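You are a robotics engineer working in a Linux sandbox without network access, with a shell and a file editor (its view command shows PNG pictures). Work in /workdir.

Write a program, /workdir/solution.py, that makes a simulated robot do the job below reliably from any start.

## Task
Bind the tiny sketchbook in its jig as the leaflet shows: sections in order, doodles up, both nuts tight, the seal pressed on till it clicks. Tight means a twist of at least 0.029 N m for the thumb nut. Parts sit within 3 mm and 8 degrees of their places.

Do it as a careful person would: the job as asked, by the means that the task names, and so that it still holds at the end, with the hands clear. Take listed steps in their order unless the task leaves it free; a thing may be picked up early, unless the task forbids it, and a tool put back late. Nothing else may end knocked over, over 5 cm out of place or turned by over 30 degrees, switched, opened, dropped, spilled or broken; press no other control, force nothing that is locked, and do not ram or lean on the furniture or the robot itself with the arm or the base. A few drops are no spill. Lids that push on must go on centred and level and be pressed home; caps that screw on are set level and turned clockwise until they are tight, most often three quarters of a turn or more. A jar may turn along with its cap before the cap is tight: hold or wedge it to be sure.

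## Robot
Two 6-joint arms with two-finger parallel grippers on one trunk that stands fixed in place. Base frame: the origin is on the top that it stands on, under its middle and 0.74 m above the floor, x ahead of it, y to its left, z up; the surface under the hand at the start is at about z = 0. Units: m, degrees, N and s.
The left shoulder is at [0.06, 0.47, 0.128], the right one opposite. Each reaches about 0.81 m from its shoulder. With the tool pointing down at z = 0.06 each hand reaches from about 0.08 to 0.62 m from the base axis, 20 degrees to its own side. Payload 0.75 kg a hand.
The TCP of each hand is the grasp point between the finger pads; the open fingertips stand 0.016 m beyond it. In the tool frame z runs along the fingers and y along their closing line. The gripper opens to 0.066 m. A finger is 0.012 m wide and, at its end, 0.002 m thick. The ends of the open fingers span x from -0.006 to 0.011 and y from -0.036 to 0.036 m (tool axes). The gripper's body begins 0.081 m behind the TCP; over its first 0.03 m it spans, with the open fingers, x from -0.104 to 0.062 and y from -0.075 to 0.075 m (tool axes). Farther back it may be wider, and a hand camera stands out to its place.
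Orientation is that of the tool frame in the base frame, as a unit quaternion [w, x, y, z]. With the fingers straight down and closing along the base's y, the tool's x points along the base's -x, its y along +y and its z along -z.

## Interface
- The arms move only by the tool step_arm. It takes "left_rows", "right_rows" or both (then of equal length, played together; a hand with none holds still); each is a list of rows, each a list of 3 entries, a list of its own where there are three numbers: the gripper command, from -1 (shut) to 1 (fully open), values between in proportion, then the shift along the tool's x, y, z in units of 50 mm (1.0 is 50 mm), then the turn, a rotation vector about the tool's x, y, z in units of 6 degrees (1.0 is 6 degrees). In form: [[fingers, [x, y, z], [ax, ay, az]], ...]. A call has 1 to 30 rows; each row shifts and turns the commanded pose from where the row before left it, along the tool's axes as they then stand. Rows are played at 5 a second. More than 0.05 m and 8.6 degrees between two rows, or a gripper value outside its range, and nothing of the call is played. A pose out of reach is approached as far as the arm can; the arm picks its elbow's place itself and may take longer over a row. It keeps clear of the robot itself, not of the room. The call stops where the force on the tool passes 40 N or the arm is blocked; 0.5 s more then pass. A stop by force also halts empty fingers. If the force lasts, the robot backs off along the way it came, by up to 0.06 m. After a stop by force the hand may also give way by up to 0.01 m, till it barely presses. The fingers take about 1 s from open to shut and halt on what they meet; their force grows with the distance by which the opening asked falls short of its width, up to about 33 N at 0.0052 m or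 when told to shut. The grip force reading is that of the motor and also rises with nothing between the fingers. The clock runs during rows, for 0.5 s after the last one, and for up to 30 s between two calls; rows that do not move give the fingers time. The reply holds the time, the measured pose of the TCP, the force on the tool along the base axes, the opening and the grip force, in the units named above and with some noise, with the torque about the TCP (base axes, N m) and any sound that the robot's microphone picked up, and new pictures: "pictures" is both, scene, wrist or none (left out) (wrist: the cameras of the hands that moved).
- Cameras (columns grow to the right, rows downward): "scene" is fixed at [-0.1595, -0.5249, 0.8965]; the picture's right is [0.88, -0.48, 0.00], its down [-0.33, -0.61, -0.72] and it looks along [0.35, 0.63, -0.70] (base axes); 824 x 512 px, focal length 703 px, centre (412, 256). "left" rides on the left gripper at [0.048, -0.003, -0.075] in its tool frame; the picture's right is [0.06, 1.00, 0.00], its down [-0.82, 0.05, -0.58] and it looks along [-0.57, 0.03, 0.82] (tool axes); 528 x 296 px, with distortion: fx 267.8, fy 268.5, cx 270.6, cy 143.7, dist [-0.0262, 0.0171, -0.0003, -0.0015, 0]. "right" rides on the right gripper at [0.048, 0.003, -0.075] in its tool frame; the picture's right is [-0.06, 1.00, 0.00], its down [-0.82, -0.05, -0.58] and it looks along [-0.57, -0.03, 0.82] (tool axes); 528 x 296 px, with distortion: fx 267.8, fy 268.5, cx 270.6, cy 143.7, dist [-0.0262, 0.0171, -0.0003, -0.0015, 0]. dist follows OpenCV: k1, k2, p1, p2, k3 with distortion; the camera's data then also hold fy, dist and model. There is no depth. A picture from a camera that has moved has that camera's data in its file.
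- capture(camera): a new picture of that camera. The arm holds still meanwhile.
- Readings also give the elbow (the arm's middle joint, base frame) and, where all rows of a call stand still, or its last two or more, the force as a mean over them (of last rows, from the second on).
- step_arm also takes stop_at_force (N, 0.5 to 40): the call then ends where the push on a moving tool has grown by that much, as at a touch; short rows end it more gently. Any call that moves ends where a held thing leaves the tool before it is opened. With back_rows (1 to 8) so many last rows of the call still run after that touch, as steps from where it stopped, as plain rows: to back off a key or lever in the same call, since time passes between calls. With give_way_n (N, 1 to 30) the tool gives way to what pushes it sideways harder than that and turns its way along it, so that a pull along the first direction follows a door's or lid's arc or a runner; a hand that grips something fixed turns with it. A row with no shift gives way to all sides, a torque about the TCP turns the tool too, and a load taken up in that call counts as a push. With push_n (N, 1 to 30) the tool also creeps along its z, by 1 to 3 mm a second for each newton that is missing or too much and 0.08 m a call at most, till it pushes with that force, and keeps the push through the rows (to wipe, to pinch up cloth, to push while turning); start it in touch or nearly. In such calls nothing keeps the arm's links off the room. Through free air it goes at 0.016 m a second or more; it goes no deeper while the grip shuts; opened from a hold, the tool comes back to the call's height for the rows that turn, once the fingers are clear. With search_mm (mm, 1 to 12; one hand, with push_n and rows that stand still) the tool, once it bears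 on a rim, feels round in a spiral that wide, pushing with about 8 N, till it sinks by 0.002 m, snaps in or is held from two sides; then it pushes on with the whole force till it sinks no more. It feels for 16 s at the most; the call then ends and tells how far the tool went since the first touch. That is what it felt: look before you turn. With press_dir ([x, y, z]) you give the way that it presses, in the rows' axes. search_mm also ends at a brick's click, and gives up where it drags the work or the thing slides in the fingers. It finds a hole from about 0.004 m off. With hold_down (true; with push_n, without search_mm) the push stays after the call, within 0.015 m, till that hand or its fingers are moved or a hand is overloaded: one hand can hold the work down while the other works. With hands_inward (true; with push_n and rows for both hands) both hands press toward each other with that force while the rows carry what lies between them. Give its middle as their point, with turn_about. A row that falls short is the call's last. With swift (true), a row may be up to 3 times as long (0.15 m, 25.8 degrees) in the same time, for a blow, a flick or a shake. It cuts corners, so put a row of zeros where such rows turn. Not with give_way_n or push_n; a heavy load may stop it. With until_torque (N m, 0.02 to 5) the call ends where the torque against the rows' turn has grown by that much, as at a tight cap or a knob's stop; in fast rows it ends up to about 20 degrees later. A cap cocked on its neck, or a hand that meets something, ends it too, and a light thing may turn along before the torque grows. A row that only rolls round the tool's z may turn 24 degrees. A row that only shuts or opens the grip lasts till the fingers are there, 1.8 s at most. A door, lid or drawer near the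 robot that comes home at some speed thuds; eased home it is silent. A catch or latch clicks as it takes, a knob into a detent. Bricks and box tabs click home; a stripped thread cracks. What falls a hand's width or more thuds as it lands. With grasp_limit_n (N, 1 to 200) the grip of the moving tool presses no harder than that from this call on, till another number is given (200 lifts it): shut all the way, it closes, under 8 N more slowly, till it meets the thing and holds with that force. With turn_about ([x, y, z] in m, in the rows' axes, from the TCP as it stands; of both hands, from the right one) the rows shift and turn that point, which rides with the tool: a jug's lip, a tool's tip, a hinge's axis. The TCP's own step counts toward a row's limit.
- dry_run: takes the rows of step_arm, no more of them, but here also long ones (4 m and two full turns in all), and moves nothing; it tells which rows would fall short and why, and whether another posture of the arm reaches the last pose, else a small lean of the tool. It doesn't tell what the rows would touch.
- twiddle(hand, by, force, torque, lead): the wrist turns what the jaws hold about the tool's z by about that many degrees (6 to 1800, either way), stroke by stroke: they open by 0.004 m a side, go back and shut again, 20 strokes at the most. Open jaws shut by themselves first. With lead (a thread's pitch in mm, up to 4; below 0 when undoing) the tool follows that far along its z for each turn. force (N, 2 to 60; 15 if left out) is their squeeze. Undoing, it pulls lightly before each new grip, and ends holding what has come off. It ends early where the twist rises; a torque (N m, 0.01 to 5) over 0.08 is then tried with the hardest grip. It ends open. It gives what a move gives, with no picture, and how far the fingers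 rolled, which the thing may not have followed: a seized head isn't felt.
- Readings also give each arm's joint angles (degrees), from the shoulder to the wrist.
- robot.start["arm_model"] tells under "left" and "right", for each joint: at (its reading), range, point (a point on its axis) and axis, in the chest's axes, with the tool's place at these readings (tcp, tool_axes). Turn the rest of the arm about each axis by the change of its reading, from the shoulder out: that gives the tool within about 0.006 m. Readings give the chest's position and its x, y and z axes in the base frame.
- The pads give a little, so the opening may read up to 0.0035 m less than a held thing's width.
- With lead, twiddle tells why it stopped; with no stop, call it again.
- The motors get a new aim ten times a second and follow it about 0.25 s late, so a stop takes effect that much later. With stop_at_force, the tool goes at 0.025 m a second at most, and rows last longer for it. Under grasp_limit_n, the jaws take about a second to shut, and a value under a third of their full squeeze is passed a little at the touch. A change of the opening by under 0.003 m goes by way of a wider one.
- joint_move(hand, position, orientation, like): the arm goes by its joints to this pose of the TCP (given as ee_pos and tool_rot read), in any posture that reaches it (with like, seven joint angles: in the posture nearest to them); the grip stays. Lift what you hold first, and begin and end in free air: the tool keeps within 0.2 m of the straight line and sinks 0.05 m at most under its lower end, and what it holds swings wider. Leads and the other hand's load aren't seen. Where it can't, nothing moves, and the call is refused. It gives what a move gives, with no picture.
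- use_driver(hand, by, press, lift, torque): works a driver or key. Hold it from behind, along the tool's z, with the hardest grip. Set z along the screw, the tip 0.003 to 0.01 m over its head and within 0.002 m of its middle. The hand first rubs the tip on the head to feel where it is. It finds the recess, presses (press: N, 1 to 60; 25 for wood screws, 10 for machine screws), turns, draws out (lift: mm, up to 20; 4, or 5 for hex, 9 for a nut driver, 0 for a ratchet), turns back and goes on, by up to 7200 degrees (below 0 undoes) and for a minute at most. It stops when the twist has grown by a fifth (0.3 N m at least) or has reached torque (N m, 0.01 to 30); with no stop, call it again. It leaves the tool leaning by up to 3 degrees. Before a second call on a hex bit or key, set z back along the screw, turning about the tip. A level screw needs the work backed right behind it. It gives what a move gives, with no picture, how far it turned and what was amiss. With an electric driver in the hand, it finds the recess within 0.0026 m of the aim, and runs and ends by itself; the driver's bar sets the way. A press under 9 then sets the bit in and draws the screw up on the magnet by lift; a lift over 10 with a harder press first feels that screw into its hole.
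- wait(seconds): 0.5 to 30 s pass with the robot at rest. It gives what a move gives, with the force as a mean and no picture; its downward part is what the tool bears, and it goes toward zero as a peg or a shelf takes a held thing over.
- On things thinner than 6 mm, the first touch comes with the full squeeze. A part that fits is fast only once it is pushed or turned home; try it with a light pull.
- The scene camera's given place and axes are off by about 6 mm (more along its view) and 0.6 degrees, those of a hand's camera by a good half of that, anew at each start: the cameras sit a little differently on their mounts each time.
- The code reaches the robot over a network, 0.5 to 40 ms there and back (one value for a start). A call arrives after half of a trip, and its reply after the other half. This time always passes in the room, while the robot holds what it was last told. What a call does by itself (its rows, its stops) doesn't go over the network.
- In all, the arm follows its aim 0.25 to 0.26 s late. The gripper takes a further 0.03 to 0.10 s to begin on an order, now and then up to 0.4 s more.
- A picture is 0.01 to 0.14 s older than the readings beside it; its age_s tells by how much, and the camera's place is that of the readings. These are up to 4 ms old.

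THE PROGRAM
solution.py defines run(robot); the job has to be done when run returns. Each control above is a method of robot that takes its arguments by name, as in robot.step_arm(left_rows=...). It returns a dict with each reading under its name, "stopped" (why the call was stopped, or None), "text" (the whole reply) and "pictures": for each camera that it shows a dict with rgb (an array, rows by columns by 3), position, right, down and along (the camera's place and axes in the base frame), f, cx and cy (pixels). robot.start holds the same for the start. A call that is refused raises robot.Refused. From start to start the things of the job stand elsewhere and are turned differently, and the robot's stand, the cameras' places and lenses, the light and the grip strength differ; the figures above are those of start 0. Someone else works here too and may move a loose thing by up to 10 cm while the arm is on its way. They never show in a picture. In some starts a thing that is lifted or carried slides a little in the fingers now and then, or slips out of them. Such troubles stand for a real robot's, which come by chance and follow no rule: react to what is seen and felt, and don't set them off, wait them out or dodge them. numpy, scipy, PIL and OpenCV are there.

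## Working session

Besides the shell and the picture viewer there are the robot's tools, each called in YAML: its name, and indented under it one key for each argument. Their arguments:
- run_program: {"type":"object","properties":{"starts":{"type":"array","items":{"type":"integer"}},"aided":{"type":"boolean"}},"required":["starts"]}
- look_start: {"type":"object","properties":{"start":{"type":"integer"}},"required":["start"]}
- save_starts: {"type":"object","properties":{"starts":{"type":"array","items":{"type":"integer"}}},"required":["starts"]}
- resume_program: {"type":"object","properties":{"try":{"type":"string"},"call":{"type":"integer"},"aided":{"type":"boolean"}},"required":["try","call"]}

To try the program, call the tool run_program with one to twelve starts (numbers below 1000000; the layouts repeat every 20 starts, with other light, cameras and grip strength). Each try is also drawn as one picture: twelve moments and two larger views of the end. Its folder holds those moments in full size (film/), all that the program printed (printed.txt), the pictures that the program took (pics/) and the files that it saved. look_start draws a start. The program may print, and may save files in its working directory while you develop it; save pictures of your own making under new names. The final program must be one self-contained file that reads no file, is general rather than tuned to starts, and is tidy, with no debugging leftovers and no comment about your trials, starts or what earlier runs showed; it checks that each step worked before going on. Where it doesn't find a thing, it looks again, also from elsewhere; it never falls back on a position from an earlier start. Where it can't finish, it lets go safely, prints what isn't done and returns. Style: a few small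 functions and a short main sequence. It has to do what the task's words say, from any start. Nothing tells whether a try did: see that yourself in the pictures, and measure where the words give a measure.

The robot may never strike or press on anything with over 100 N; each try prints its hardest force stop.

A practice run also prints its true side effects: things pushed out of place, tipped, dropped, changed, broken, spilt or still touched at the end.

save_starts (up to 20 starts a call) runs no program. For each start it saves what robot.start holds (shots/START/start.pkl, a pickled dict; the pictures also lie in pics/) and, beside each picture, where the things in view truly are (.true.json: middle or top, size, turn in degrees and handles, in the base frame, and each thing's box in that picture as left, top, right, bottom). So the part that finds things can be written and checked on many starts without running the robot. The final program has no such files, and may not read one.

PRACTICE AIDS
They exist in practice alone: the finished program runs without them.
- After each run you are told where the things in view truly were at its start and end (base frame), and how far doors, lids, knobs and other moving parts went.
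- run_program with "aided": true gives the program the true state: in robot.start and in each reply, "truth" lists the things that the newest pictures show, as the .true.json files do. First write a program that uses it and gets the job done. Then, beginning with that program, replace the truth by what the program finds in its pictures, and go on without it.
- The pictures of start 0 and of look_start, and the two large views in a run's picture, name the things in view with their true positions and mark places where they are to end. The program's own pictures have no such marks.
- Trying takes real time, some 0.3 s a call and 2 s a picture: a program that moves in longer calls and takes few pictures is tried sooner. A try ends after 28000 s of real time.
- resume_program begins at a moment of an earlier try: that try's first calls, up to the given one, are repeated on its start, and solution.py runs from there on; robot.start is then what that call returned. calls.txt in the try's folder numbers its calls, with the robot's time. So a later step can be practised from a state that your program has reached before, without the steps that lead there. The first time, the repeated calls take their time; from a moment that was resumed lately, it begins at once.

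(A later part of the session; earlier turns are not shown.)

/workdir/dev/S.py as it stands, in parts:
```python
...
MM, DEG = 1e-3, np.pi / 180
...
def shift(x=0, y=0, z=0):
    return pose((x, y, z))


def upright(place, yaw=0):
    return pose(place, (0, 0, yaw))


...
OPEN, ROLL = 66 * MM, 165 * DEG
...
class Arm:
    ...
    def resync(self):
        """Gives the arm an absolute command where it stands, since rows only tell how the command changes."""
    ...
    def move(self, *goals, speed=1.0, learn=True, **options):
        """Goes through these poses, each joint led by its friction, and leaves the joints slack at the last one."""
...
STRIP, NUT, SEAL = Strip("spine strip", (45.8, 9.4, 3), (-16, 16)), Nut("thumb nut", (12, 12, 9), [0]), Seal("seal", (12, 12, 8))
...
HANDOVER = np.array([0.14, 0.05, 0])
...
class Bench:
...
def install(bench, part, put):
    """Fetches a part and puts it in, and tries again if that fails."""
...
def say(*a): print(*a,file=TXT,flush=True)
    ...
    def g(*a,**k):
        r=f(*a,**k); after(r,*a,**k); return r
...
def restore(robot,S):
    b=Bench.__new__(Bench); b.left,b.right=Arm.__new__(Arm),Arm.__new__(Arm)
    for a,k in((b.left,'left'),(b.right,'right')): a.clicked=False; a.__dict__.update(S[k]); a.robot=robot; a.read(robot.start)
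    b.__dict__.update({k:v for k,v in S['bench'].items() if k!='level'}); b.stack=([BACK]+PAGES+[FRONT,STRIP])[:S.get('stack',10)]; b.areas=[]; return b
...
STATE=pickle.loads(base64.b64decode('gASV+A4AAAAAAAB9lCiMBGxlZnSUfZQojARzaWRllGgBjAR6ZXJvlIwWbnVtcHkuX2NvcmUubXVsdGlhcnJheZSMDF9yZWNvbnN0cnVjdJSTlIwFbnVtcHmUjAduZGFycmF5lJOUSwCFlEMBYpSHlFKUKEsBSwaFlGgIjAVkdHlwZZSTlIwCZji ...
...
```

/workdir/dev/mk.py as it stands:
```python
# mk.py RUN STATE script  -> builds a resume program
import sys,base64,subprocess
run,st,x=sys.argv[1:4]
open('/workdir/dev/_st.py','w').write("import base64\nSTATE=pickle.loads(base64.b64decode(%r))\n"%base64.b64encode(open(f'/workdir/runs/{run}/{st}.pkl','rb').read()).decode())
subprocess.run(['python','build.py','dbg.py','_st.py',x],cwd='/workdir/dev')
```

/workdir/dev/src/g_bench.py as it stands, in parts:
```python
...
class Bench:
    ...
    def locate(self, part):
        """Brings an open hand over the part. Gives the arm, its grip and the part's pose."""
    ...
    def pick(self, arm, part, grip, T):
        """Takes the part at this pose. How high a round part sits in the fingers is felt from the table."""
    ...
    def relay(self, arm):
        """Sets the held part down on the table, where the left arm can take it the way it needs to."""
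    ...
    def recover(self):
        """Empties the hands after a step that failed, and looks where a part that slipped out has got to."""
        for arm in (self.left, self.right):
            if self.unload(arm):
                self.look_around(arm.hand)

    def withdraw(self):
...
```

```bash
cd /workdir/dev; cat src/f_parts.py; cat dbg.py; cat build.py
```

```text
# ---------------------------------------------------------------- the parts and how they are found

POST_X, POST_Y, POST_TOP = 16 * MM, 17 * MM, 26 * MM
STUD_Y, STUD_TOP = -8 * MM, 6 * MM
STENCIL = np.dstack([*np.meshgrid(*[np.arange(-38, 39) * MM] * 2), np.zeros((77, 77))])


def patch(xs, ys, z):
    return np.array([[x * MM, y * MM, z] for x in xs for y in ys])


def near(tints, hue, tolerance):
    return np.exp(-0.5 * np.sum((tints[..., :2] - hue) ** 2, -1) / tolerance ** 2)


class Grip:
    """A way to hold a part: the width between the fingers, and the hand's pose in the part's frame."""

    def __init__(self, span, yaw, place, back=0, lean=0, final=True):
        self.span, self.opening, self.leans = span, min(OPEN, span + 14 * MM), lean != 0
        self.final = final and not self.leans
        self.pose = upright(np.array(place) * MM, yaw * DEG) @ pose(turn=(lean * DEG, 0, 0)) @ shift(y=-back * MM)


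class Part:
    """Something to be bound in. Colours are chroma over that of the table."""
    turns, doubt, variants = [0], spread(10, 6, 0.1, 0.01), [np.eye(4)]
    least_seen, least_like, tries = 0.975, 0.1, 8

    def __init__(self, name, size, holes=(), hole_y=0):
        self.name, self.hole_y = name, hole_y * MM
        self.width, self.depth, self.height = np.array(size) * MM
        self.holes, self.round = [x * MM for x in holes], size[0] == size[1]

    def grips(self):
        """In the middle of the pads to pass it on, and on the hand's axis to put it in."""
        return [Grip(self.width, yaw, (0, 0, 2), back, lean, final) for yaw in range(0, 360, 30)
                for back, lean, final in ((4, 0, False), (self.back, 0, True), (4, 25, False), (4, -25, False))]

    def outline(self, eye):
        return rectangle(self.width, self.depth, self.height, 3 * MM, corner=3 * MM)

    def marks(self, eye):
        return np.vstack([circle(x, self.hole_y, self.height, 2.35 * MM, 16, hole=True) for x in self.holes])

    def edges(self, eye):
        return np.vstack([self.outline(eye), self.marks(eye)])

    def tone(self, tints):
        return tints[..., 2]

    def stencil(self, x, y):
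        """Where the tone is high, and where it is low."""
        reach = np.min([np.hypot(x - hole, y) for hole in self.holes], 0)
        return (reach > 2.8 * MM) & (reach < 4.6 * MM), reach < 1.8 * MM

    def likeness(self, plan, seen, yaw):
        """How well the part, turned by yaw, matches each spot of a plan view of the tone."""
        x, y, _ = np.moveaxis(apply(upright((0, 0, 0), -yaw), STENCIL), -1, 0)
        high, low = (region / region.sum() for region in self.stencil(x, y))
        return cv2.filter2D(plan, -1, high - low) * (cv2.filter2D(seen, -1, high + low) > 2 * self.least_seen)

    def could_be(self, view, T):
        ring = np.vstack([circle(x, 0, self.height, 3.7 * MM, 8)[:, :3] for x in self.holes])
        return np.mean(view.tints_at(T, ring) @ [0, 1, -0.5] < -0.15) > 0.45

    def looks_right(self, view, T):
        return self.could_be(view, T)

    def refine(self, view, T, doubt, prior):
        """Fits the part to the picture. Gives its pose and a score."""
        T, _ = view.fit(self.edges(view.eye(T)), T, doubt, [view.scale(T) + 1], prior=prior)
        return view.fit(self.edges(view.eye(T)), T, doubt, (2, 1.5), prior=prior)

    def rating(self, view, T, score):
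        return score * (1 if self.looks_right(view, T) else 0.5)


class Strip(Part):
    turns, doubt = np.arange(0, 180, 6) * DEG, spread(10, 6, 1, 15)

    def grips(self):
        return ([Grip(self.width, yaw, (0, 0, z), 3) for z in (-1.5, 0.3) for yaw in (0, 180)]
                + [Grip(self.width, yaw, (0, 0, 0.3), 4, lean) for lean in (25, -25) for yaw in (0, 180)]
                + [Grip(self.depth, yaw, (x, 0, 0.3), 4, lean, final=False)
                   for lean in (0, 25, -25) for x in (0, -12, 12) for yaw in (90, -90)])


class Nut(Part):
    back, variants = 0, [shift(y=y * MM) for y in (0, -2, 2)]

    def outline(self, eye):
        return circle(0, 0, self.height, 5.75 * MM, 24)

    def marks(self, eye):
        return circle(0, 0, self.height, 1.85 * MM, 16, hole=True)


class Seal(Part):
    back = 2

    def outline(self, eye):
        rim = circle(0, 0, 6.5 * MM, 6 * MM, 48)
        return rim[rim[:, :2] @ eye[:2] < 1 * MM * np.linalg.norm(eye[:2])]

    def marks(self, eye):
        return circle(0, 0, 7.3 * MM, 4.4 * MM, 20)

    def refine(self, view, T, doubt, prior):
        """The groove in its top looks much like its rim; against a coloured ground, the rim is where the grey ends."""
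        grey = -3 * np.abs(view.tints[..., 1] - 0.06) * np.exp(view.tints[..., 2])
        rim, score = view.fit(self.outline(view.eye(T)), T, doubt, np.array([3, 1.5, 0.4]) * view.scale(T) + 1, grey)
        return (rim, score) if score > 0.3 else super().refine(view, T, doubt, prior)

    def likeness(self, plan, seen, yaw):
        """Chrome takes on the look of what is around it, but its edges run in circles."""
        slope = np.dot(np.dstack(np.gradient(plan)), [1j, 1])
        way, ring = slope ** 2 / (np.abs(slope) ** 2 + 3e-4), STENCIL[..., 0] + 1j * STENCIL[..., 1]
        ring = np.exp(2j * np.angle(ring)) * (np.abs(np.abs(ring) - 5 * MM) < 2 * MM)
        match = sum(cv2.filter2D(part(way).copy(), -1, part(ring) / np.abs(ring).sum()) for part in (np.real, np.imag))
        return match * cv2.erode(seen, np.ones((17, 17)))

    def could_be(self, view, T):
        dome = view.tints_at(T, circle(0, 0, 7.5 * MM, 2 * MM, 12)[:, :3]).mean(0)
        return np.hypot(*(dome[:2] - (0, 0.06))) < 0.17

    def rating(self, view, T, score):
        """How far the brightness changes along the radius rather than across it, on all sides."""
        radii = np.arange(3, 7.1, 0.5)
        rings = np.array([circle(0, 0, 7 * MM, r * MM, 32)[:, :3] for r in radii])
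        light = view.sample(view.tints[..., 2], view.pixels(apply(T, rings)))
        along = np.gradient(light, radii, axis=0)
        across = (np.roll(light, 1, 1) - np.roll(light, -1, 1)) / (radii[:, None] * np.pi / 8)
        along, across = (np.mean(slope.reshape(-1, 8, 4) ** 2, (0, 2)) for slope in (along, across))
        return np.exp(np.mean(np.log(np.clip((along - across) / (along + across + 1e-4), 0.05, 1)))) * self.could_be(view, T)


class Page(Part):
    turns, doubt = np.arange(0, 180, 12) * DEG, spread(10, 8, 0.3, 15)
    variants = [upright((0, 0, 0), k * np.pi / 2) for k in range(4)]
    least_seen, least_like, tries = 0.75, 0.25, 2

    def __init__(self, name, colour):
        super().__init__(name, (45, 41.2, 1.6), (-16, 16), 16)
        self.colour = np.array(colour)

    def grips(self):
        return [Grip(self.depth if yaw % 180 else self.width, yaw, (0, 0, z), back, lean, yaw == 0 and back == 2)
                for z in (-2, 0.3) for lean in (0, 15, -15, 30, -30) for back in (2, 15, -7) for yaw in (0, 180, 90, -90)]

    def tone(self, tints):
        return near(tints, self.colour, 0.05 + 0.25 * np.hypot(*self.colour))

    def stencil(self, x, y):
        out = np.maximum(np.abs(x) - self.width / 2, np.abs(y) - self.depth / 2)
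        return (out < -0.5 * MM) & (out > -4 * MM), (out > MM) & (out < 4 * MM)

    def refine(self, view, T, doubt, prior):
        """A plate is first fitted to where its colour ends."""
        reaches, tone = np.array([4, 2]) * view.scale(T) + 1, self.tone(view.tints).astype(np.float32)
        return super().refine(view, view.fit(self.outline(view.eye(T)), T, doubt, reaches, tone)[0], doubt, prior)

    def margin(self, view, T):
        return view.tints_at(T, rectangle(self.width - 4 * MM, self.depth - 4 * MM, self.height, 4 * MM)[:, :3])

    def could_be(self, view, T):
        return self.tone(self.margin(view, T)).mean() > 0.35

    def looks_right(self, view, T):
        """Both of its holes must stand out."""
        ring = lambda x, radius: view.tints_at(T, circle(x, self.hole_y, self.height, radius * MM, 8)[:, :3])
        return all(np.linalg.norm(ring(x, 1.4) - ring(x, 3.5).mean(0), axis=1).mean() > 0.15 for x in self.holes)

    def rating(self, view, T, score):
        return super().rating(view, T, score) * self.could_be(view, T)


class GreyPage(Page):
    least_like, tries = 0.08, 3

    def is_painted(self, view, T):
        """White and grey have one hue, but the face of the white section is painted blue."""
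        face = view.tints_at(T, patch(range(-9, 10, 3), range(-9, 10, 3), self.height))
        return np.median(face[:, 0]) < np.median(self.margin(view, T)[:, 0]) - 0.08 and np.median(face[:, 1]) > 0

    def could_be(self, view, T):
        return super().could_be(view, T) and not self.is_painted(view, T)


class WhitePage(GreyPage):
    def tone(self, tints):
        """From the table it differs mainly in being lighter."""
        return near(tints, self.colour, 0.1) * np.exp(np.clip(tints[..., 2], -1, 1))

    def could_be(self, view, T):
        return near(np.median(self.margin(view, T), 0), self.colour, 0.1) > 0.7 and self.is_painted(view, T)


class FrontCover(Page):
    def __init__(self, name):
        Part.__init__(self, name, (49.8, 43.8, 2), (-16, 16), 17)

    def walled(self, edges, eye):
        """The cover is dark all over: where a wall faces the eye, what shows is the foot of that wall."""
        facing = np.sum(edges[:, [4, 3]] * [1, -1] * (eye[:2] - edges[:, :2]), 1) > 0
        return edges - np.outer(facing, [0, 0, self.height, 0, 0, 0])

    def outline(self, eye):
        return self.walled(super().outline(eye), eye)

    def marks(self, eye):
        return self.walled(super().marks(eye), eye)

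    def tone(self, tints):
        red, blue = tints[..., 0], tints[..., 1]
        return np.clip(np.min([4 * (red + blue) - 1, 6 * (blue - red), 12 * red], 0), 0, 1)

    def looks_right(self, view, T):
        return self.tone(view.tints_at(T, patch((-9, 0, 9), (-8,), STUD_TOP - MM))) @ [1, -2, 1] > 1


class BackCover(FrontCover):
    def grips(self):
        """Across both posts if that can be done, else by one."""
        both = [Grip(36 * MM, yaw, (0, 17, 12), 3, lean) for lean in (0, 15, -15, 30, -30) for yaw in (0, 180)]
        return both + [Grip(4 * MM, yaw, (x, 17, 15), 3, lean, final=False)
                       for lean in (20, -20, 35, -35) for yaw in range(0, 360, 30) for x in (-16, 16)]

    def marks(self, eye):
        """The flanks and tips of the posts."""
        corners = [(2 * MM, 0, 17 * MM), (2 * MM, 0, 23 * MM), (1 * MM, 0, POST_TOP)]
        flank = np.vstack([line(*corners[:2], 4), line(*corners[1:], 2)])
        post = np.vstack([flank, flank * [-1, 1, 1, 1, -1, -1], circle(0, 0, POST_TOP, 1 * MM, 12)[2:5]])
        frames = [upright((x, POST_Y, 0), np.arctan2(eye[1] - POST_Y, eye[0] - x) + np.pi / 2) for x in self.holes]
        return np.vstack([np.c_[apply(T, post[:, :3]), post[:, 3:] @ T[:3, :3].T] for T in frames])

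    def looks_right(self, view, T):
        return np.all(view.tints_at(T, patch((-16, 16), (17,), 21 * MM))[:, 1] < -0.1)


PAGES = [WhitePage("white section", (0.015, 0.06)), Page("pink section", (0.48, 0.26)),
         Page("blue section", (-0.40, 0.47)), Page("yellow section", (0.11, -0.89)),
         Page("green section", (-0.45, -0.28)), Page("orange section", (0.50, -0.53)),
         GreyPage("grey section", (0, 0.125))]
BACK, FRONT = BackCover("back cover"), FrontCover("front cover")
STRIP, NUT, SEAL = Strip("spine strip", (45.8, 9.4, 3), (-16, 16)), Nut("thumb nut", (12, 12, 9), [0]), Seal("seal", (12, 12, 8))


def guesses(part, view, middle, radius):
    """Level poses, within a radius of a point, at which the picture is most like the part."""
    x, y = np.meshgrid(*[np.arange(-radius - 35 * MM, radius + 35 * MM, MM)] * 2)
    pixels = view.pixels(middle + np.dstack([x, y, np.full_like(x, part.height)]))
    seen = (view.sample(view.free, pixels) > 0.9).astype(np.float32)
    plan = view.sample(part.tone(view.tints).astype(np.float32), pixels) * seen
    scores = [part.likeness(plan, seen, yaw) for yaw in part.turns]
    best, turn = np.max(scores, 0) * (np.hypot(x, y) < radius), np.argmax(scores, 0)
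    peaks = np.flatnonzero((best == cv2.dilate(best, np.ones((9, 9)))) & (best > part.least_like))
    poses = [upright(middle + [x.flat[i], y.flat[i], 0], part.turns[turn.flat[i]])
             for i in peaks[np.argsort(-best.flat[peaks])][:60]]
    return [T for T in poses if part.could_be(view, T)]


def best_fit(view, part, starts, doubt):
    fits = [part.refine(view, start, doubt, start) for start in starts]
    return max([(T, part.rating(view, T, score)) for T, score in fits], key=lambda fit: fit[1])


def spot(part, view, middle, radius, expected=None):
    """The fits of a part within a radius of a point, the best first. A plate may lie aslant on other things."""
    fits = [] if expected is None or tilt_of(expected) < 3 * DEG else [best_fit(view, part, [expected], spread(5, 5, 5, 5))]
    for guess in guesses(part, view, middle, radius)[:part.tries]:
        starts = guess @ np.array(part.variants)
        T, score = best_fit(view, part, starts, part.doubt)
        if isinstance(part, Page) and score < 0.85:
            leans = [pose(turn=(x * DEG, y * DEG, 0)) for x in (-18, 0, 18) for y in (-18, 0, 18)]
            slant, better = best_fit(view, part, [start @ lean for start in starts for lean in leans], spread(10, 8, 8, 15))
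            if better > score + (0.08 if tilt_of(slant) > 6 * DEG else 0.2):
                T, score = slant, better
        fits.append((T, score))
    return sorted(fits, key=lambda fit: -fit[1])

import pickle,time
np.set_printoptions(precision=3,suppress=True,linewidth=170)
LOG=[]; TXT=open('log.txt','w'); TAG=['']
def fmt(T):
    if T is None: return 'None'
    x=vector(T); return f'{np.round(x[:3]*1e3,1)} {np.round(x[3:]/DEG,1)}'
def say(*a): print(*a,file=TXT,flush=True)
def save(): pickle.dump(LOG,open('log.pkl','wb'))
def _wrap(cls,name,after):
    f=getattr(cls,name) if cls else globals()[name]
    def g(*a,**k):
        r=f(*a,**k); after(r,*a,**k); return r
    setattr(cls,name,g) if cls else globals().__setitem__(name,g)
def _look(v,arm):
    import inspect
    st=inspect.stack(0); tag='/'.join(s.function for s in st[2:7] if s.function not in('g','<listcomp>','look_from'))
    part=next((s.frame.f_locals['part'].name for s in st[2:9] if isinstance(s.frame.f_locals.get('part'),Part)),'')
    v.n=len(LOG); say(f'#{v.n} look {arm.side} {tag} {part} t={arm.reply["time"]:.0f}')
    LOG.append(dict(tag=tag,part=part,side=arm.side,pic=arm.reply['pictures'][arm.side],camera=v.camera,free=np.packbits(v.free>0),white=arm.table,hand=arm.hand,angles=arm.angles,width=arm.width,truth=arm.reply.get('truth'),time=arm.reply['time'],fits=[]))
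_wrap(Arm,'look',_look)
CALLS=[0]
_read=Arm.read
def _r(arm,reply):
    _read(arm,reply)
    if reply is not arm.robot.start:
        CALLS[0]+=1
        if reply['stopped'] or any('out of reach' in k for k in reply): say('  STOP',arm.side,reply['stopped'],fmt(arm.hand),[(k,reply[k]) for k in reply if 'out of' in k])
        if 'heard' in reply: say('  SOUND',reply['heard'])
Arm.read=_r
_init=Trouble.__init__
Trouble.__init__=lambda s,*a:(say('TROUBLE',*a),_init(s,*a))[1]
_wrap(Arm,'move',lambda r,arm,*g,**k: say(f'  c{CALLS[0]} move {arm.side[0]} to {fmt(g[-1])} err {fmt(inverse(g[-1])@arm.hand)} F {np.array(arm.reply[arm.side+"_wrist_force"])} w {arm.width*1e3:.1f}'))
_wrap(Arm,'settle',lambda r,arm,g,*a,**k: say(f'  c{CALLS[0]} settle err {fmt(inverse(g)@arm.hand)}'))
_wrap(None,'follow_posts',lambda r,b,*a: say('  book',fmt(b.book)))
_wrap(None,'find_stud',lambda r,b,*a: say('  stud',fmt(inverse(b.book)@b.stud)))
_wrap(None,'enter',lambda r,b,part,goal,d: say('  DIP',part.name,fmt(inverse(goal)@b.left.hand@b.left.held),'held',fmt(b.left.held)))
_wrap(Arm,'fingers',lambda r,arm,o,**k: say(f'  c{CALLS[0]} fingers {o*1e3:.0f} -> {arm.width*1e3:.1f} grip {arm.reply[arm.side+"_grip_force"]} z {arm.hand[2,3]*1e3:.1f}'))
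def _note(v,part,T,sc,kind):
    if hasattr(v,'n'):
        LOG[v.n]['fits'].append((part.name,T,sc))
        if 'scan' not in LOG[v.n]['tag']: say(f'  {kind} {part.name} {fmt(T)} score {sc:.2f}')
_wrap(None,'spot',lambda r,part,v,*a: r and _note(v,part,*r[0],'spot'))
def _bf(r,v,part,*a):
    import inspect
    if inspect.stack(0)[2].function!='spot': _note(v,part,*r,'fit')
_wrap(None,'best_fit',_bf)
_wrap(Bench,'pick',lambda r,b,arm,*a: say('  held',fmt(arm.held)))
_wrap(None,'measure',lambda r,b,*a,**k: say('  in hand',fmt(b.left.held)))
_wrap(Bench,'sight',lambda r,b,arm,part,*a: part.round and say('  sighted',fmt(r)))
go=run
def run(robot):
    try: go(robot)
    except Exception as e:
        import traceback; say(traceback.format_exc()); print('END',repr(e))
    finally: save()
def dump(name,b,**kw):
    A=lambda x:{a:v for a,v in x.__dict__.items() if a not in('robot','reply','play')}
    pickle.dump(dict(left=A(b.left),right=A(b.right),bench={k:v for k,v in b.__dict__.items() if k not in('left','right','areas','stack')},stack=len(b.stack),calls=CALLS[0],time=max(b.left.reply['time'],b.right.reply['time']),**kw),open(name+'.pkl','wb')); say('STATE',name,max(b.left.reply['time'],b.right.reply['time']))
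def restore(robot,S):
    b=Bench.__new__(Bench); b.left,b.right=Arm.__new__(Arm),Arm.__new__(Arm)
    for a,k in((b.left,'left'),(b.right,'right')): a.clicked=False; a.__dict__.update(S[k]); a.robot=robot; a.read(robot.start)
    b.__dict__.update({k:v for k,v in S['bench'].items() if k!='level'}); b.stack=([BACK]+PAGES+[FRONT,STRIP])[:S.get('stack',10)]; b.areas=[]; return b
SET=[]
_settle=Arm.settle
def _s(self,goal,point=(0,0,0),*a,**k):
    p=self.play; rec=[]
    def play(c,**kw):
        b=self.angles; r=p(c,**kw); rec.append(np.r_[c[1]-self.slack(b),c[0]-self.slack(b),self.angles-b,self.sag.ravel()]/DEG); return r
    self.play=play
    try: return _settle(self,goal,point,*a,**k)
    finally: del self.play; SET.append(np.array(rec)); pickle.dump(SET,open('settle.pkl','wb'))
Arm.settle=_s

def tell(r,arm=None):
    t=[l for l in r['text'].split('\n') if not l.startswith(('right_','chest','left_elbow','left_joint','left_tool','left_ee'))]
    say('   REPLY',' | '.join(t), fmt(arm.hand) if arm else '')
def truth(L,name='nut'):
    return [(np.round(np.array(t['centre'])*1e3).astype(int).tolist(),int(t['yaw']),t['tilt'],t['foot_top_z'][0]) for t in L.reply.get('truth',[]) if name in t['name'] and (t['centre'][2]>0.035 or name=='jig')]
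def _roll(r,L,angle,*a,**k):
    if angle<0: return
    say(f"  r {L.roll_left()/DEG:.0f} Mz {L.reply['left_wrist_torque'][2]} lag {(L.angles-L.aim)[5]/DEG:.2f} w {L.width*1e3:.1f} {fmt(L.hand)}",'STOPPED'*bool(r))
_wrap(Arm,'roll',_roll)
_wrap(None,'tighten',lambda r,L,seat: say('  TIGHT',fmt(seat)))
_wrap(None,'take_nut',lambda r,L,seat: say('  took',fmt(inverse(seat)@L.hand),'seat',fmt(seat)))
_wrap(Arm,'push',lambda r,L,f,**k: say('  PUSH',f,L.clicked,fmt(L.hand)))
_wrap(Bench,'calibrate',lambda r,b: say('jig',fmt(b.jig),b.left.offsets/DEG,b.right.offsets/DEG))
_wrap(Bench,'follow_jig',lambda r,b: say('jig now',fmt(b.jig)))
_wrap(None,'install',lambda r,b,part,put: dump(part.name.split()[0]+(str(b.nuts) if part is NUT else ''),b))
import sys,glob
src=''.join(open(f).read() for f in sorted(glob.glob('/workdir/dev/src/[a-z]_*.py')))
for f in sys.argv[1:]: src+='\n'+open(f).read()
open('/workdir/solution.py','w').write(src.rstrip()+'\n'); open('/workdir/dev/S.py','w').write(src)
```

```bash
cd /workdir; ls runs/027_start66; sed -n '465,472p' runs/027_start66/calls.txt | cut -c1-200; grep -n "PLACED\|STATE\|TROUBLE" runs/027_start66/log.txt | head -20
cat > dev/x10.py <<'EOF'
def go(robot):
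    b=restore(robot,STATE)
    for arm in (b.left,b.right): arm.resync()
    b.left.opening=OPEN; b.right.opening=b.right.width
    home=HANDOVER.copy()
    b.hint=upright(home)
    install(b,STRIP,thread)
    for part,put,where in ((NUT,screw,(0.07,0.0,0)),(NUT,screw,(0.055,0.065,0)),(SEAL,press,(0.065,0.03,0))):
        grips=part.grips; part.grips=lambda:[g for g in grips() if g.leans]
        try:
            arm,grip,T=b.locate(part); del part.grips
            b.pick(arm,part,grip,T); arm.move(shift(z=20*MM)@T@grip.pose,speed=0.4,learn=False)
            HANDOVER[:]=where; b.relay(arm)
        except Trouble as e: print('prep',part.name,e); part.__dict__.pop('grips',None); HANDOVER[:]=home; b.recover()
        HANDOVER[:]=home; say('PLACED NEAR MAST',part.name)
        b.hint=upright(home)
        install(b,part,put)
    b.withdraw()
EOF
cd dev; python mk.py 027_start66 front x10.py; python -c "import S"
```

```text
calls.txt
film
film.png
front.pkl
log.pkl
log.txt
pics
printed.txt
settle.pkl
solution.py
465 750.0 s dry_run
466 750.0 s dry_run
467 754.6 s step_arm
468 755.3 s joint_move
469 756.0 s step_arm
470 761.4 s step_arm
471 762.1 s joint_move
472 762.8 s step_arm
47:STATE front 657.9
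84:PLACED NEAR MAST spine strip
```

resume_program:
  try: "027_start66"
  call: 469

```text
start 66: the program ran to its end; ended at 2154 s after 1726 calls; force stops 0; side effects: none; picture: runs/028_start66/film.png
truly, at the start (base frame, m): back cover middle [0.177, 0.131, 0.013], turned -3.0 degrees; page section middle [0.334, 0.409, 0.016], turned -91.0 degrees; page section middle [0.311, -0.195, 0.016], turned -85.0 degrees; page section middle [0.251, 0.489, 0.016], turned -91.0 degrees; page section middle [0.304, -0.117, 0.016], turned -85.0 degrees; page section middle [0.332, 0.331, 0.016], turned -91.0 degrees; page section middle [0.248, 0.333, 0.016], turned -91.0 degrees; page section middle [0.297, -0.04, 0.016], turned -85.0 degrees; front cover middle [0.381, -0.032, 0.018], turned -85.0 degrees; spine strip middle [0.395, -0.187, 0.017], turned -85.0 degrees; thumb nut middle [0.454, -0.043, 0.017], turned -85.0 degrees; thumb nut middle [0.459, -0.103, 0.017], turned -85.0 degrees; round seal middle [0.465, -0.163, 0.016], turned -85.0 degrees; binding parts board middle [0.378, -0.111, 0.008], turned -85.0 degrees; binding jig middle [0.31, 0.15, 0.02], turned -90.0 degrees; binding parts board middle [0.324, 0.409, 0.008], turned -91.0 degrees
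truly, at the end (base frame, m): back cover middle [0.31, 0.15, 0.049], turned -90.0 degrees; page section middle [0.31, 0.15, 0.039], turned -91.0 degrees; page section middle [0.31, 0.15, 0.04], turned -91.0 degrees; page section middle [0.31, 0.15, 0.042], turned -90.0 degrees; page section middle [0.31, 0.15, 0.044], turned -90.0 degrees; page section middle [0.311, 0.15, 0.045], turned -91.0 degrees; page section middle [0.311, 0.15, 0.047], turned -91.0 degrees; front cover middle [0.31, 0.15, 0.053], turned -89.0 degrees; spine strip middle [0.31, 0.166, 0.053], turned 90.0 degrees; thumb nut middle [0.294, 0.166, 0.059], turned -97.0 degrees; thumb nut middle [0.326, 0.166, 0.059], turned -111.0 degrees; round seal middle [0.311, 0.142, 0.056], turned -126.0 degrees; binding jig middle [0.31, 0.15, 0.02], turned -90.0 degrees; binding parts board middle [0.378, -0.111, 0.008], turned -85.0 degrees; binding parts board middle [0.324, 0.409, 0.008], turned -91.0 degrees; binding leaflet middle [0.62, 0.15, 0.133], turned -90.0 degrees
spine strip: the fingers closed on something else or on nothing
spine strip: the left arm was left hand out of reach, approached as far as the arm can
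spine strip: the left arm was left hand out of reach, approached as far as the arm can
spine strip: the right arm does not reach [0.28  0.068 0.11 ]
spine strip: the left arm was left hand out of reach, approached as far as the arm can
spine strip: the left arm was left hand out of reach, approached as far as the arm can
spine strip: the left arm was left hand out of reach, approached as far as the arm can
prep thumb nut the right arm was right hand out of reach, approached as far as the arm can
```

```bash
cd /workdir; grep -n "PLACED\|STATE\|TROUBLE\|STOP" runs/028_start66/log.txt | cut -c1-250 | head -40; sed -n 1,110p runs/028_start66/log.txt | cut -c1-190
```

```text
63:TROUBLE the fingers closed on something else or on nothing
66:  STOP left None [62.9 58.  61.8] [ -5.4   6.1 -56.2] [('left hand out of reach, approached as far as the arm can', "row 7 (row 7: the arm would meet the robot's body; short by 0.008 m and 4.0 degrees)")]
67:TROUBLE the left arm was left hand out of reach, approached as far as the arm can
77:  STOP left None [68.9 57.7 75.6] [ -1.7   1.4 -45.5] [('left hand out of reach, approached as far as the arm can', "row 8 (row 8: the arm would meet the robot's body; short by 0.004 m and 2.0 degrees)")]
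78:TROUBLE the left arm was left hand out of reach, approached as far as the arm can
102:TROUBLE the right arm does not reach [0.28  0.068 0.11 ]
132:  STOP left None [67.1 55.  74.5] [ -2.3   2.  -45.9] [('left hand out of reach, approached as far as the arm can', "row 8 (row 8: the arm would meet the robot's body; short by 0.005 m and 2.0 degrees)")]
133:TROUBLE the left arm was left hand out of reach, approached as far as the arm can
149:  STOP left None [68.1 55.3 73.6] [ -1.9   2.  -45.6] [('left hand out of reach, approached as far as the arm can', "row 8 (row 8: the arm would meet the robot's body; short by 0.005 m and 2.0 degrees)")]
150:TROUBLE the left arm was left hand out of reach, approached as far as the arm can
174:  STOP left None [48.7 45.3 28.7] [-14.3   9.9 -46.5] [('left hand out of reach, approached as far as the arm can', "row 5 (row 5: the arm would meet the robot's body; short by 0.004 m and 4.0 degrees)")]
175:TROUBLE the left arm was left hand out of reach, approached as far as the arm can
213:STATE spine 1307.4
228:  STOP right None [98.9  4.1 46.7] [ -0.2  -0.2 -97.8] [('right hand out of reach, approached as far as the arm can', "row 21 (row 21: the arm would meet the robot's body; short by 0.018 m and 4.0 degrees)")]
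229:TROUBLE the right arm was right hand out of reach, approached as far as the arm can
236:PLACED NEAR MAST thumb nut
322:STATE thumb1 1521.7
342:PLACED NEAR MAST thumb nut
461:STATE thumb2 1806.7
522:PLACED NEAR MAST seal
623:STATE seal 2146.1
  c3 move l to [140.   50.   33.5] [0. 0. 0.] err [-0.4 -1.   0.8] [-0.2  0.1 -0.1] F [ 1.6 -7.5  0.4] w 66.0
#0 look left sight/locate/fetch spine strip t=761
  c6 move l to [160.  50. 200.] [27.4 27.4 86.9] err [-0.4 -0.1  0.8] [-0.2 -0.2 -0. ] F [ 2.4 -3.9  2. ] w 66.0
#1 look left scan/look_around/places/locate spine strip t=768
  c9 move l to [280.  338.9 110. ] [ 0.   0.  89.9] err [-0.6  0.7 -0.1] [-0.2  0.1 -0. ] F [ 2.4 -1.8 -0.1] w 66.0
  c11 move l to [73.  56.7 35. ] [-23.7   9.5 -44.3] err [1.2 0.4 0.4] [ 0.1 -0.3  0.1] F [-0.2 -0.7 -0.5] w 66.0
#2 look left sight/locate/fetch spine strip t=783
  spot spine strip [51.8 46.1  3.4] [-0.2  0.  69.8] score 0.62
  c14 move l to [280.  337.1 110. ] [  0.   0. -45.] err [-1.1 -0.8 -0.3] [-0.3  0.2 -0.1] F [ 1.2 -0.5  0.7] w 66.0
  c15 move l to [60.7 70.5 35.8] [-24.9   4.3 -19.9] err [0.3 0.4 0.2] [-0.2  0.1  0.1] F [ 0.8 -4.2 -1.1] w 66.0
#3 look left sight/locate/fetch spine strip t=797
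  spot spine strip [67.  51.7  0.9] [  0.1  -0.2 126.2] score 0.58
  c18 move l to [280.  343.5 110. ] [  0.    0.  -20.1] err [-2.4 -0.1  0.2] [-0.1  0.5 -0.1] F [-2.5  0.3 -0.7] w 66.0
  c19 move r to [79.7 60.9 32.5] [ 14.   27.3 123.9] err [-0.8 -0.3  0.5] [-0.1 -0.1  0. ] F [ -2.1 -11.   -2.3] w 65.8
#4 look right sight/locate/fetch spine strip t=811
  spot spine strip [61.4 46.1  0.4] [ -0.   -0.1 135.3] score 0.68
  c22 move r to [ 280.  -246.1  110. ] [  0.    0.  126.3] err [-0.1 -0.3 -0.4] [ 0.  -0.  -0.1] F [ 1.9  0.6 -2.9] w 65.8
  c23 move l to [305.  122.7  87. ] [  0.1  -0.  -78.4] err [0.3 0.2 0.1] [0.1 0.1 0.2] F [ 2.3 -2.   0.9] w 66.0
#5 look left sight/locate/fetch spine strip t=822
  spot spine strip [290.2 115.1  50.8] [-0.1  0.1 46. ] score 0.52
  c26 move l to [290.2 115.2  86.1] [-0.1  0.1 46. ] err [-0.2  1.6 -2.2] [ 0.4  0.1 -0.1] F [-2.4  3.6 -2.9] w 66.0
#6 look left sight/locate/fetch spine strip t=830
  spot spine strip [270.6 119.7  54.5] [-0.1  0.1 59.4] score 0.40
  c29 move l to [270.6 119.7  88. ] [-0.1  0.1 59.4] err [-0.5 -1.  -1.3] [0.  0.  0.1] F [ 3.3 -4.1 -2.5] w 66.0
#7 look left sight/locate/fetch spine strip t=834
  spot spine strip [286.  127.5  52. ] [  0.2  -0.1 138.5] score 0.40
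  c32 move l to [280.  342.7 110. ] [ 0.   0.  59.5] err [-0.6 -0.   0.8] [-0.5 -0.  -0. ] F [-2.3  1.3 -1.4] w 66.0
  c33 move r to [54.7 56.2 51.1] [  0.1   0.2 118.2] err [2.6 0.9 1.9] [ 0.1 -0.2 -0.2] F [-0.7 -5.6 -0.8] w 65.8
#8 look right sight/locate/fetch spine strip t=842
  spot spine strip [55.2 45.4 11.3] [  0.2  -0.  142.4] score 0.43
  c36 move r to [ 280. -247.  110.] [  0.   0. 118.] err [0.7 1.8 0.2] [-0.   0.3  0.2] F [ 0.7  1.1 -0.3] w 65.8
  c37 move l to [63.7 56.4 43.7] [-24.1   8.3 -36.9] err [ 1.  -0.4 -0.2] [ 0.  -0.2  0. ] F [ 1.2 -4.3  0. ] w 66.0
#9 look left sight/locate/fetch spine strip t=854
  spot spine strip [45.7 61.5 11.2] [ 0.1  0.2 17.4] score 0.55
  c40 move l to [280.  354.3 110. ] [  0.    0.  -37.5] err [-2.1 -0.6  0.6] [-0.2  0.2 -0.1] F [-1.7  1.3 -0.7] w 66.0
  c41 move r to [58.3 65.3 46.4] [  0.2   0.1 107.4] err [0.9 1.9 0.4] [ 0.1 -0.3 -0.2] F [ 1.1 10.7  2.3] w 65.8
#10 look right sight/locate/fetch spine strip t=865
  spot spine strip [57.1 44.8  8.8] [ -0.    0.1 126.8] score 0.33
  c44 move r to [200.   5. 200.] [11.8 11.8 89.4] err [-1.6 -2.9 -2.9] [ 0.   0.5 -0.3] F [-3.2 -6.1 -7.1] w 65.8
#11 look right scan/survey/places/locate spine strip t=870
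  c47 move r to [ 200. -135.  200.] [11.8 11.8 89.4] err [ 0.4 -0.9 -1.1] [0.  0.2 0.1] F [-1.4 -1.9 -3.5] w 65.8
#12 look right scan/survey/places/locate spine strip t=874
  c50 move r to [ 280. -165.  110.] [ 0.   0.  90.1] err [-0.1 -0.1 -0.5] [ 0.1 -0.  -0.2] F [ 0.1  0.1 -1.3] w 65.8
  c52 move l to [160. 125. 200.] [27.4 27.4 86.9] err [ 0.2 -1.7 -1. ] [ 0.2 -0.3  0.2] F [ 1.4 -0.1 -0.2] w 66.0
#13 look left scan/survey/places/locate spine strip t=886
  c55 move l to [170. 155. 200.] [11.8 11.8 89.4] err [-0.2 -1.  -0.4] [0.1 0.2 0.2] F [ 0.6  0.5 -0.9] w 66.0
#14 look left scan/survey/places/locate spine strip t=889
  c58 move l to [170. 295. 200.] [11.8 11.8 89.4] err [ 0.5 -0.2  0.5] [ 0.3  0.2 -0.1] F [ 0.6  0.9 -0.1] w 66.0
#15 look left scan/survey/places/locate spine strip t=893
  c61 move l to [170. 435. 200.] [11.8 11.8 89.4] err [-0.7 -0.4 -0.1] [-0.2 -0.   0.3] F [-3.1  0.9 -1.2] w 66.0
#16 look left scan/survey/places/locate spine strip t=897
  c64 move l to [170. 575. 200.] [11.8 11.8 89.4] err [-0.2 -1.9 -0.1] [ 0.4  0.2 -0.2] F [3.8 2.1 1.8] w 66.0
#17 look left scan/survey/places/locate spine strip t=901
  c67 move r to [ 280.  -245.3  110. ] [ 0.   0.  89.9] err [-0.7 -0.7  1. ] [-0.  -0.3  0.1] F [1.7 2.1 0.2] w 65.8
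  c69 move l to [73.1 56.6 38.1] [-23.6   9.7 -44.3] err [ 0.7 -0.   0.5] [ 0.1 -0.3 -0.1] F [ 1.3 -4.4 -2.6] w 66.0
#18 look left sight/locate/fetch spine strip t=917
  spot spine strip [70.8 54.6  5.9] [ -0.   -0.1 125.3] score 0.55
  c72 move l to [280.  346.3 110. ] [  0.    0.  -45.1] err [-0.8 -0.3  2.3] [-0.1 -0.  -0.1] F [-1.5  0.4  1.6] w 66.0
  c73 fingers 60 -> 61.0 grip 0.1 z 112.0
  c74 move l to [79.9 61.  39.6] [-22.9  11.9 -53.8] err [ 0.4  0.8 -0.4] [ 0.1  0.  -0.1] F [ 1.5 -5.9 -2.2] w 60.2
  c75 move l to [67.8 52.5  7.9] [-22.9  11.9 -53.8] err [-1.9  2.2 -0.1] [ 0.2  0.4 -0.1] F [-0.5  3.3 -2.6] w 60.2
  c76 fingers 0 -> 0.0 grip 18.8 z 7.7
TROUBLE the fingers closed on something else or on nothing
  c78 fingers 12 -> 12.0 grip 0.0 z 7.9
  c79 move l to [68.2 53.9 32.9] [-22.9  12.1 -53.9] err [-0.5 -0.5  0.4] [-0.   0.3 -0.1] F [-0.9 -1.6 -1.1] w 12.0
  STOP left None [62.9 58.  61.8] [ -5.4   6.1 -56.2] [('left hand out of reach, approached as far as the arm can', "row 7 (row 7: the arm would meet the robot's body; short by 0.008 m and 4
TROUBLE the left arm was left hand out of reach, approached as far as the arm can
  c82 fingers 24 -> 24.0 grip 0.1 z 65.5
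  c84 move l to [62.3 55.  90.5] [ -5.6   5.5 -56.3] err [ 2.2 -4.3  5.8] [-0.2 -0.9 -0.1] F [ 0.  -1.9 -1.3] w 24.0
  c85 move l to [308.6 177.1  78.6] [ 1.1 -0.  -0.3] err [-0.3  0.6 -0.8] [0.  0.4 0.2] F [-2.5  3.1 -3.4] w 66.0
#19 look left follow_jig/install spine strip t=950
jig now [306.7 151.2   0. ] [ 0.   0.  -0.3]
  c88 move l to [280.  338.9 110. ] [ 0.   0.  -0.1] err [-1.4  0.7 -0.1] [-0.1  0.  -0.2] F [-0.2  0.1  1.2] w 66.0
  c89 move l to [73.1 56.6 38.1] [-23.6   9.7 -44.3] err [-1.1 -0.5 -0.5] [0.1 0.2 0. ] F [ 0.  -0.4 -2.1] w 66.0
#20 look left sight/locate/fetch spine strip t=963
  spot spine strip [72.5 27.2  5.7] [-0.1  0.1 61. ] score 0.45
  STOP left None [68.9 57.7 75.6] [ -1.7   1.4 -45.5] [('left hand out of reach, approached as far as the arm can', "row 8 (row 8: the arm would meet the robot's body; short by 0.004 m and 2
TROUBLE the left arm was left hand out of reach, approached as far as the arm can
  c94 move l to [308.6 177.1  78.6] [ 1.1 -0.  -0.3] err [-1.9 -3.2  3.5] [-0.4  0.3 -0.1] F [ 1.3 -1.6  0. ] w 66.0
#21 look left follow_jig/install spine strip t=971
jig now [306.7 151.2   0. ] [ 0.   0.  -0.3]
  c97 move l to [280.  338.9 110. ] [ 0.   0.  -0.4] err [-0.4 -0.1 -0.1] [ 0.1  0.2 -0.1] F [ 2.2 -1.4  0.4] w 66.0
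  c98 move l to [73.1 56.6 38.1] [-23.6   9.7 -44.3] err [ 0.7 -1.2  0.2] [-0.1 -0.1 -0. ] F [ 1.4 -5.  -0.9] w 66.0
#22 look left sight/locate/fetch spine strip t=985
  spot spine strip [69.4 52.1  3.2] [ -0.   -0.2 125.3] score 0.58
  c101 move l to [280.  343.8 110. ] [  0.    0.  -45.1] err [ 1.8 -0.5  1.1] [-0.1 -0.3 -0. ] F [ 1.9 -1.   1.4] w 66.0
  c102 move r to [82.2 61.1 34.9] [ 14.1  27.1 122.9] err [1.2 1.  4.3] [-0.1 -0.2  0. ] F [ -4.5 -23.8  -1.1] w 65.8
#23 look right sight/locate/fetch spine strip t=998
  spot spine strip [61.3 45.9  0.4] [  0.   -0.1 135.2] score 0.75
  c105 move r to [ 280.  -246.2  110. ] [  0.    0.  124.9] err [-0.4  0.3  0.3] [-0.1  0.   0.1] F [1.4 1.3 0.1] w 65.8
  c106 move l to [71.1 55.7 32.8] [-23.6   9.8 -44. ] err [1.3 2.5 1.7] [-0. -0.  0.] F [ 0.2 -2.9 -2.4] w 66.0
#24 look left sight/locate/fetch spine strip t=1012
  spot spine strip [85.5 50.4  0.2] [-0.  -0.1 58.4] score 0.56
  c109 move l to [280.  341.9 110. ] [  0.    0.  -44.7] err [-1.4 -0.5 -0.2] [-0.1  0.1  0.2] F [-2.7  0.4 -0.8] w 66.0
  c110 move l to [280.  398.7 110. ] [  0.    0.  -44.6] err [-0.5 -0.5  0.5] [-0.1  0.1  0. ] F [-4.1  1.5 -0.1] w 66.0
  c111 move r to [284.9 108.7  79.5] [-15.1 -25.7 117. ] err [3.9 1.2 1.1] [-0.1 -0.5  0.4] F [1.9 9.5 1.7] w 65.8
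#25 look right sight/locate/fetch spine strip t=1030
  spot spine strip [261.1 146.3  44.5] [-0.  -0.  38.6] score 0.26
  c114 move l to [326.7 394.4  45.4] [  0.    0.1 -11.9] err [-0.1 -0.5 -0.2] [0.1 0.1 0.4] F [ 2.6 -0.8 -2.8] w 66.0
#26 look left sight/locate/fetch spine strip t=1034
  spot spine strip [302.4 357.6  15.2] [ -0.   -0.1 162.4] score 0.39
TROUBLE the right arm does not reach [0.28  0.068 0.11 ]
  c118 fingers 66 -> 66.0 grip 0.1 z 45.1
  c119 move l to [326.7 393.9  70.1] [  0.1   0.  -11.5] err [-0.2  0.4 -0.1] [ 0.1 -0.   0.1] F [ 3.3 -0.5 -0.8] w 66.0
  c120 move r to [ 280.  -112.9  110. ] [  0.    0.  119.6] err [-0.2  2.  -3. ] [0.2 0.3 0.1] F [ 1.4  2.7 -0.8] w 65.8
  c121 move l to [308.6 177.1  78.6] [ 1.1 -0.  -0.3] err [-2.   1.3 -0.1] [ 0.1 -0.1  0.1] F [ 0.7 -0.2  0.1] w 66.0
#27 look left follow_jig/install spine strip t=1046
jig now [306.7 151.2   0. ] [ 0.   0.  -0.3]
  c125 move l to [302.4 357.6  48.7] [ -0.   -0.1 162.4] err [ 0.1  0.4 -0.4] [ 0.2 -0.3 -0.1] F [-2.4  0.  -2. ] w 66.0
#28 look left sight/locate/fetch spine strip t=1056
```

```bash
cd /workdir/dev; cat sh.py; python sh.py 028_start66 "[1,2,3,4,18,22,23,24,9]" "size=1,cols=3"
```

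```text
from dv import *
import sys
ALL={p.name:p for p in PAGES+[BACK,FRONT,STRIP,NUT,SEAL]}
def runlog(run): return views(pickle.load(open(f'/workdir/runs/{run}/log.pkl','rb')))
def show(run,idx,box=(264,110,105),size=420,cols=4,gamma=0.7,fits=True):
    L=runlog(run); ims=[]
    for i in idx:
        l=L[i]; it=[overlay(l['v'],ALL[n],T) for n,T,sc in l['fits']] if fits else []
        im=draw(l['v'],it,4,box,gamma); ims.append(label(cv2.resize(im,(size,size*im.shape[0]//im.shape[1]),interpolation=cv2.INTER_AREA),f"#{i} {l['tag'][:16]} {l['part'][:6]} "+' '.join(f'{f[2]:.2f}' for f in l['fits'])))
    return ims
if __name__=='__main__':
    kw=eval('dict('+(sys.argv[3] if len(sys.argv)>3 else '')+')'); tile(show(sys.argv[1],eval(sys.argv[2]),**kw),kw.get('cols',4))
```

View /workdir/tmp/a.png

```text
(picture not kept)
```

```bash
cd /workdir/dev; python sh.py 028_start66 "[1,2,3,4,18,22,23,24,9]" "size=528,cols=3,box=None"
```

```text
(no output)
```

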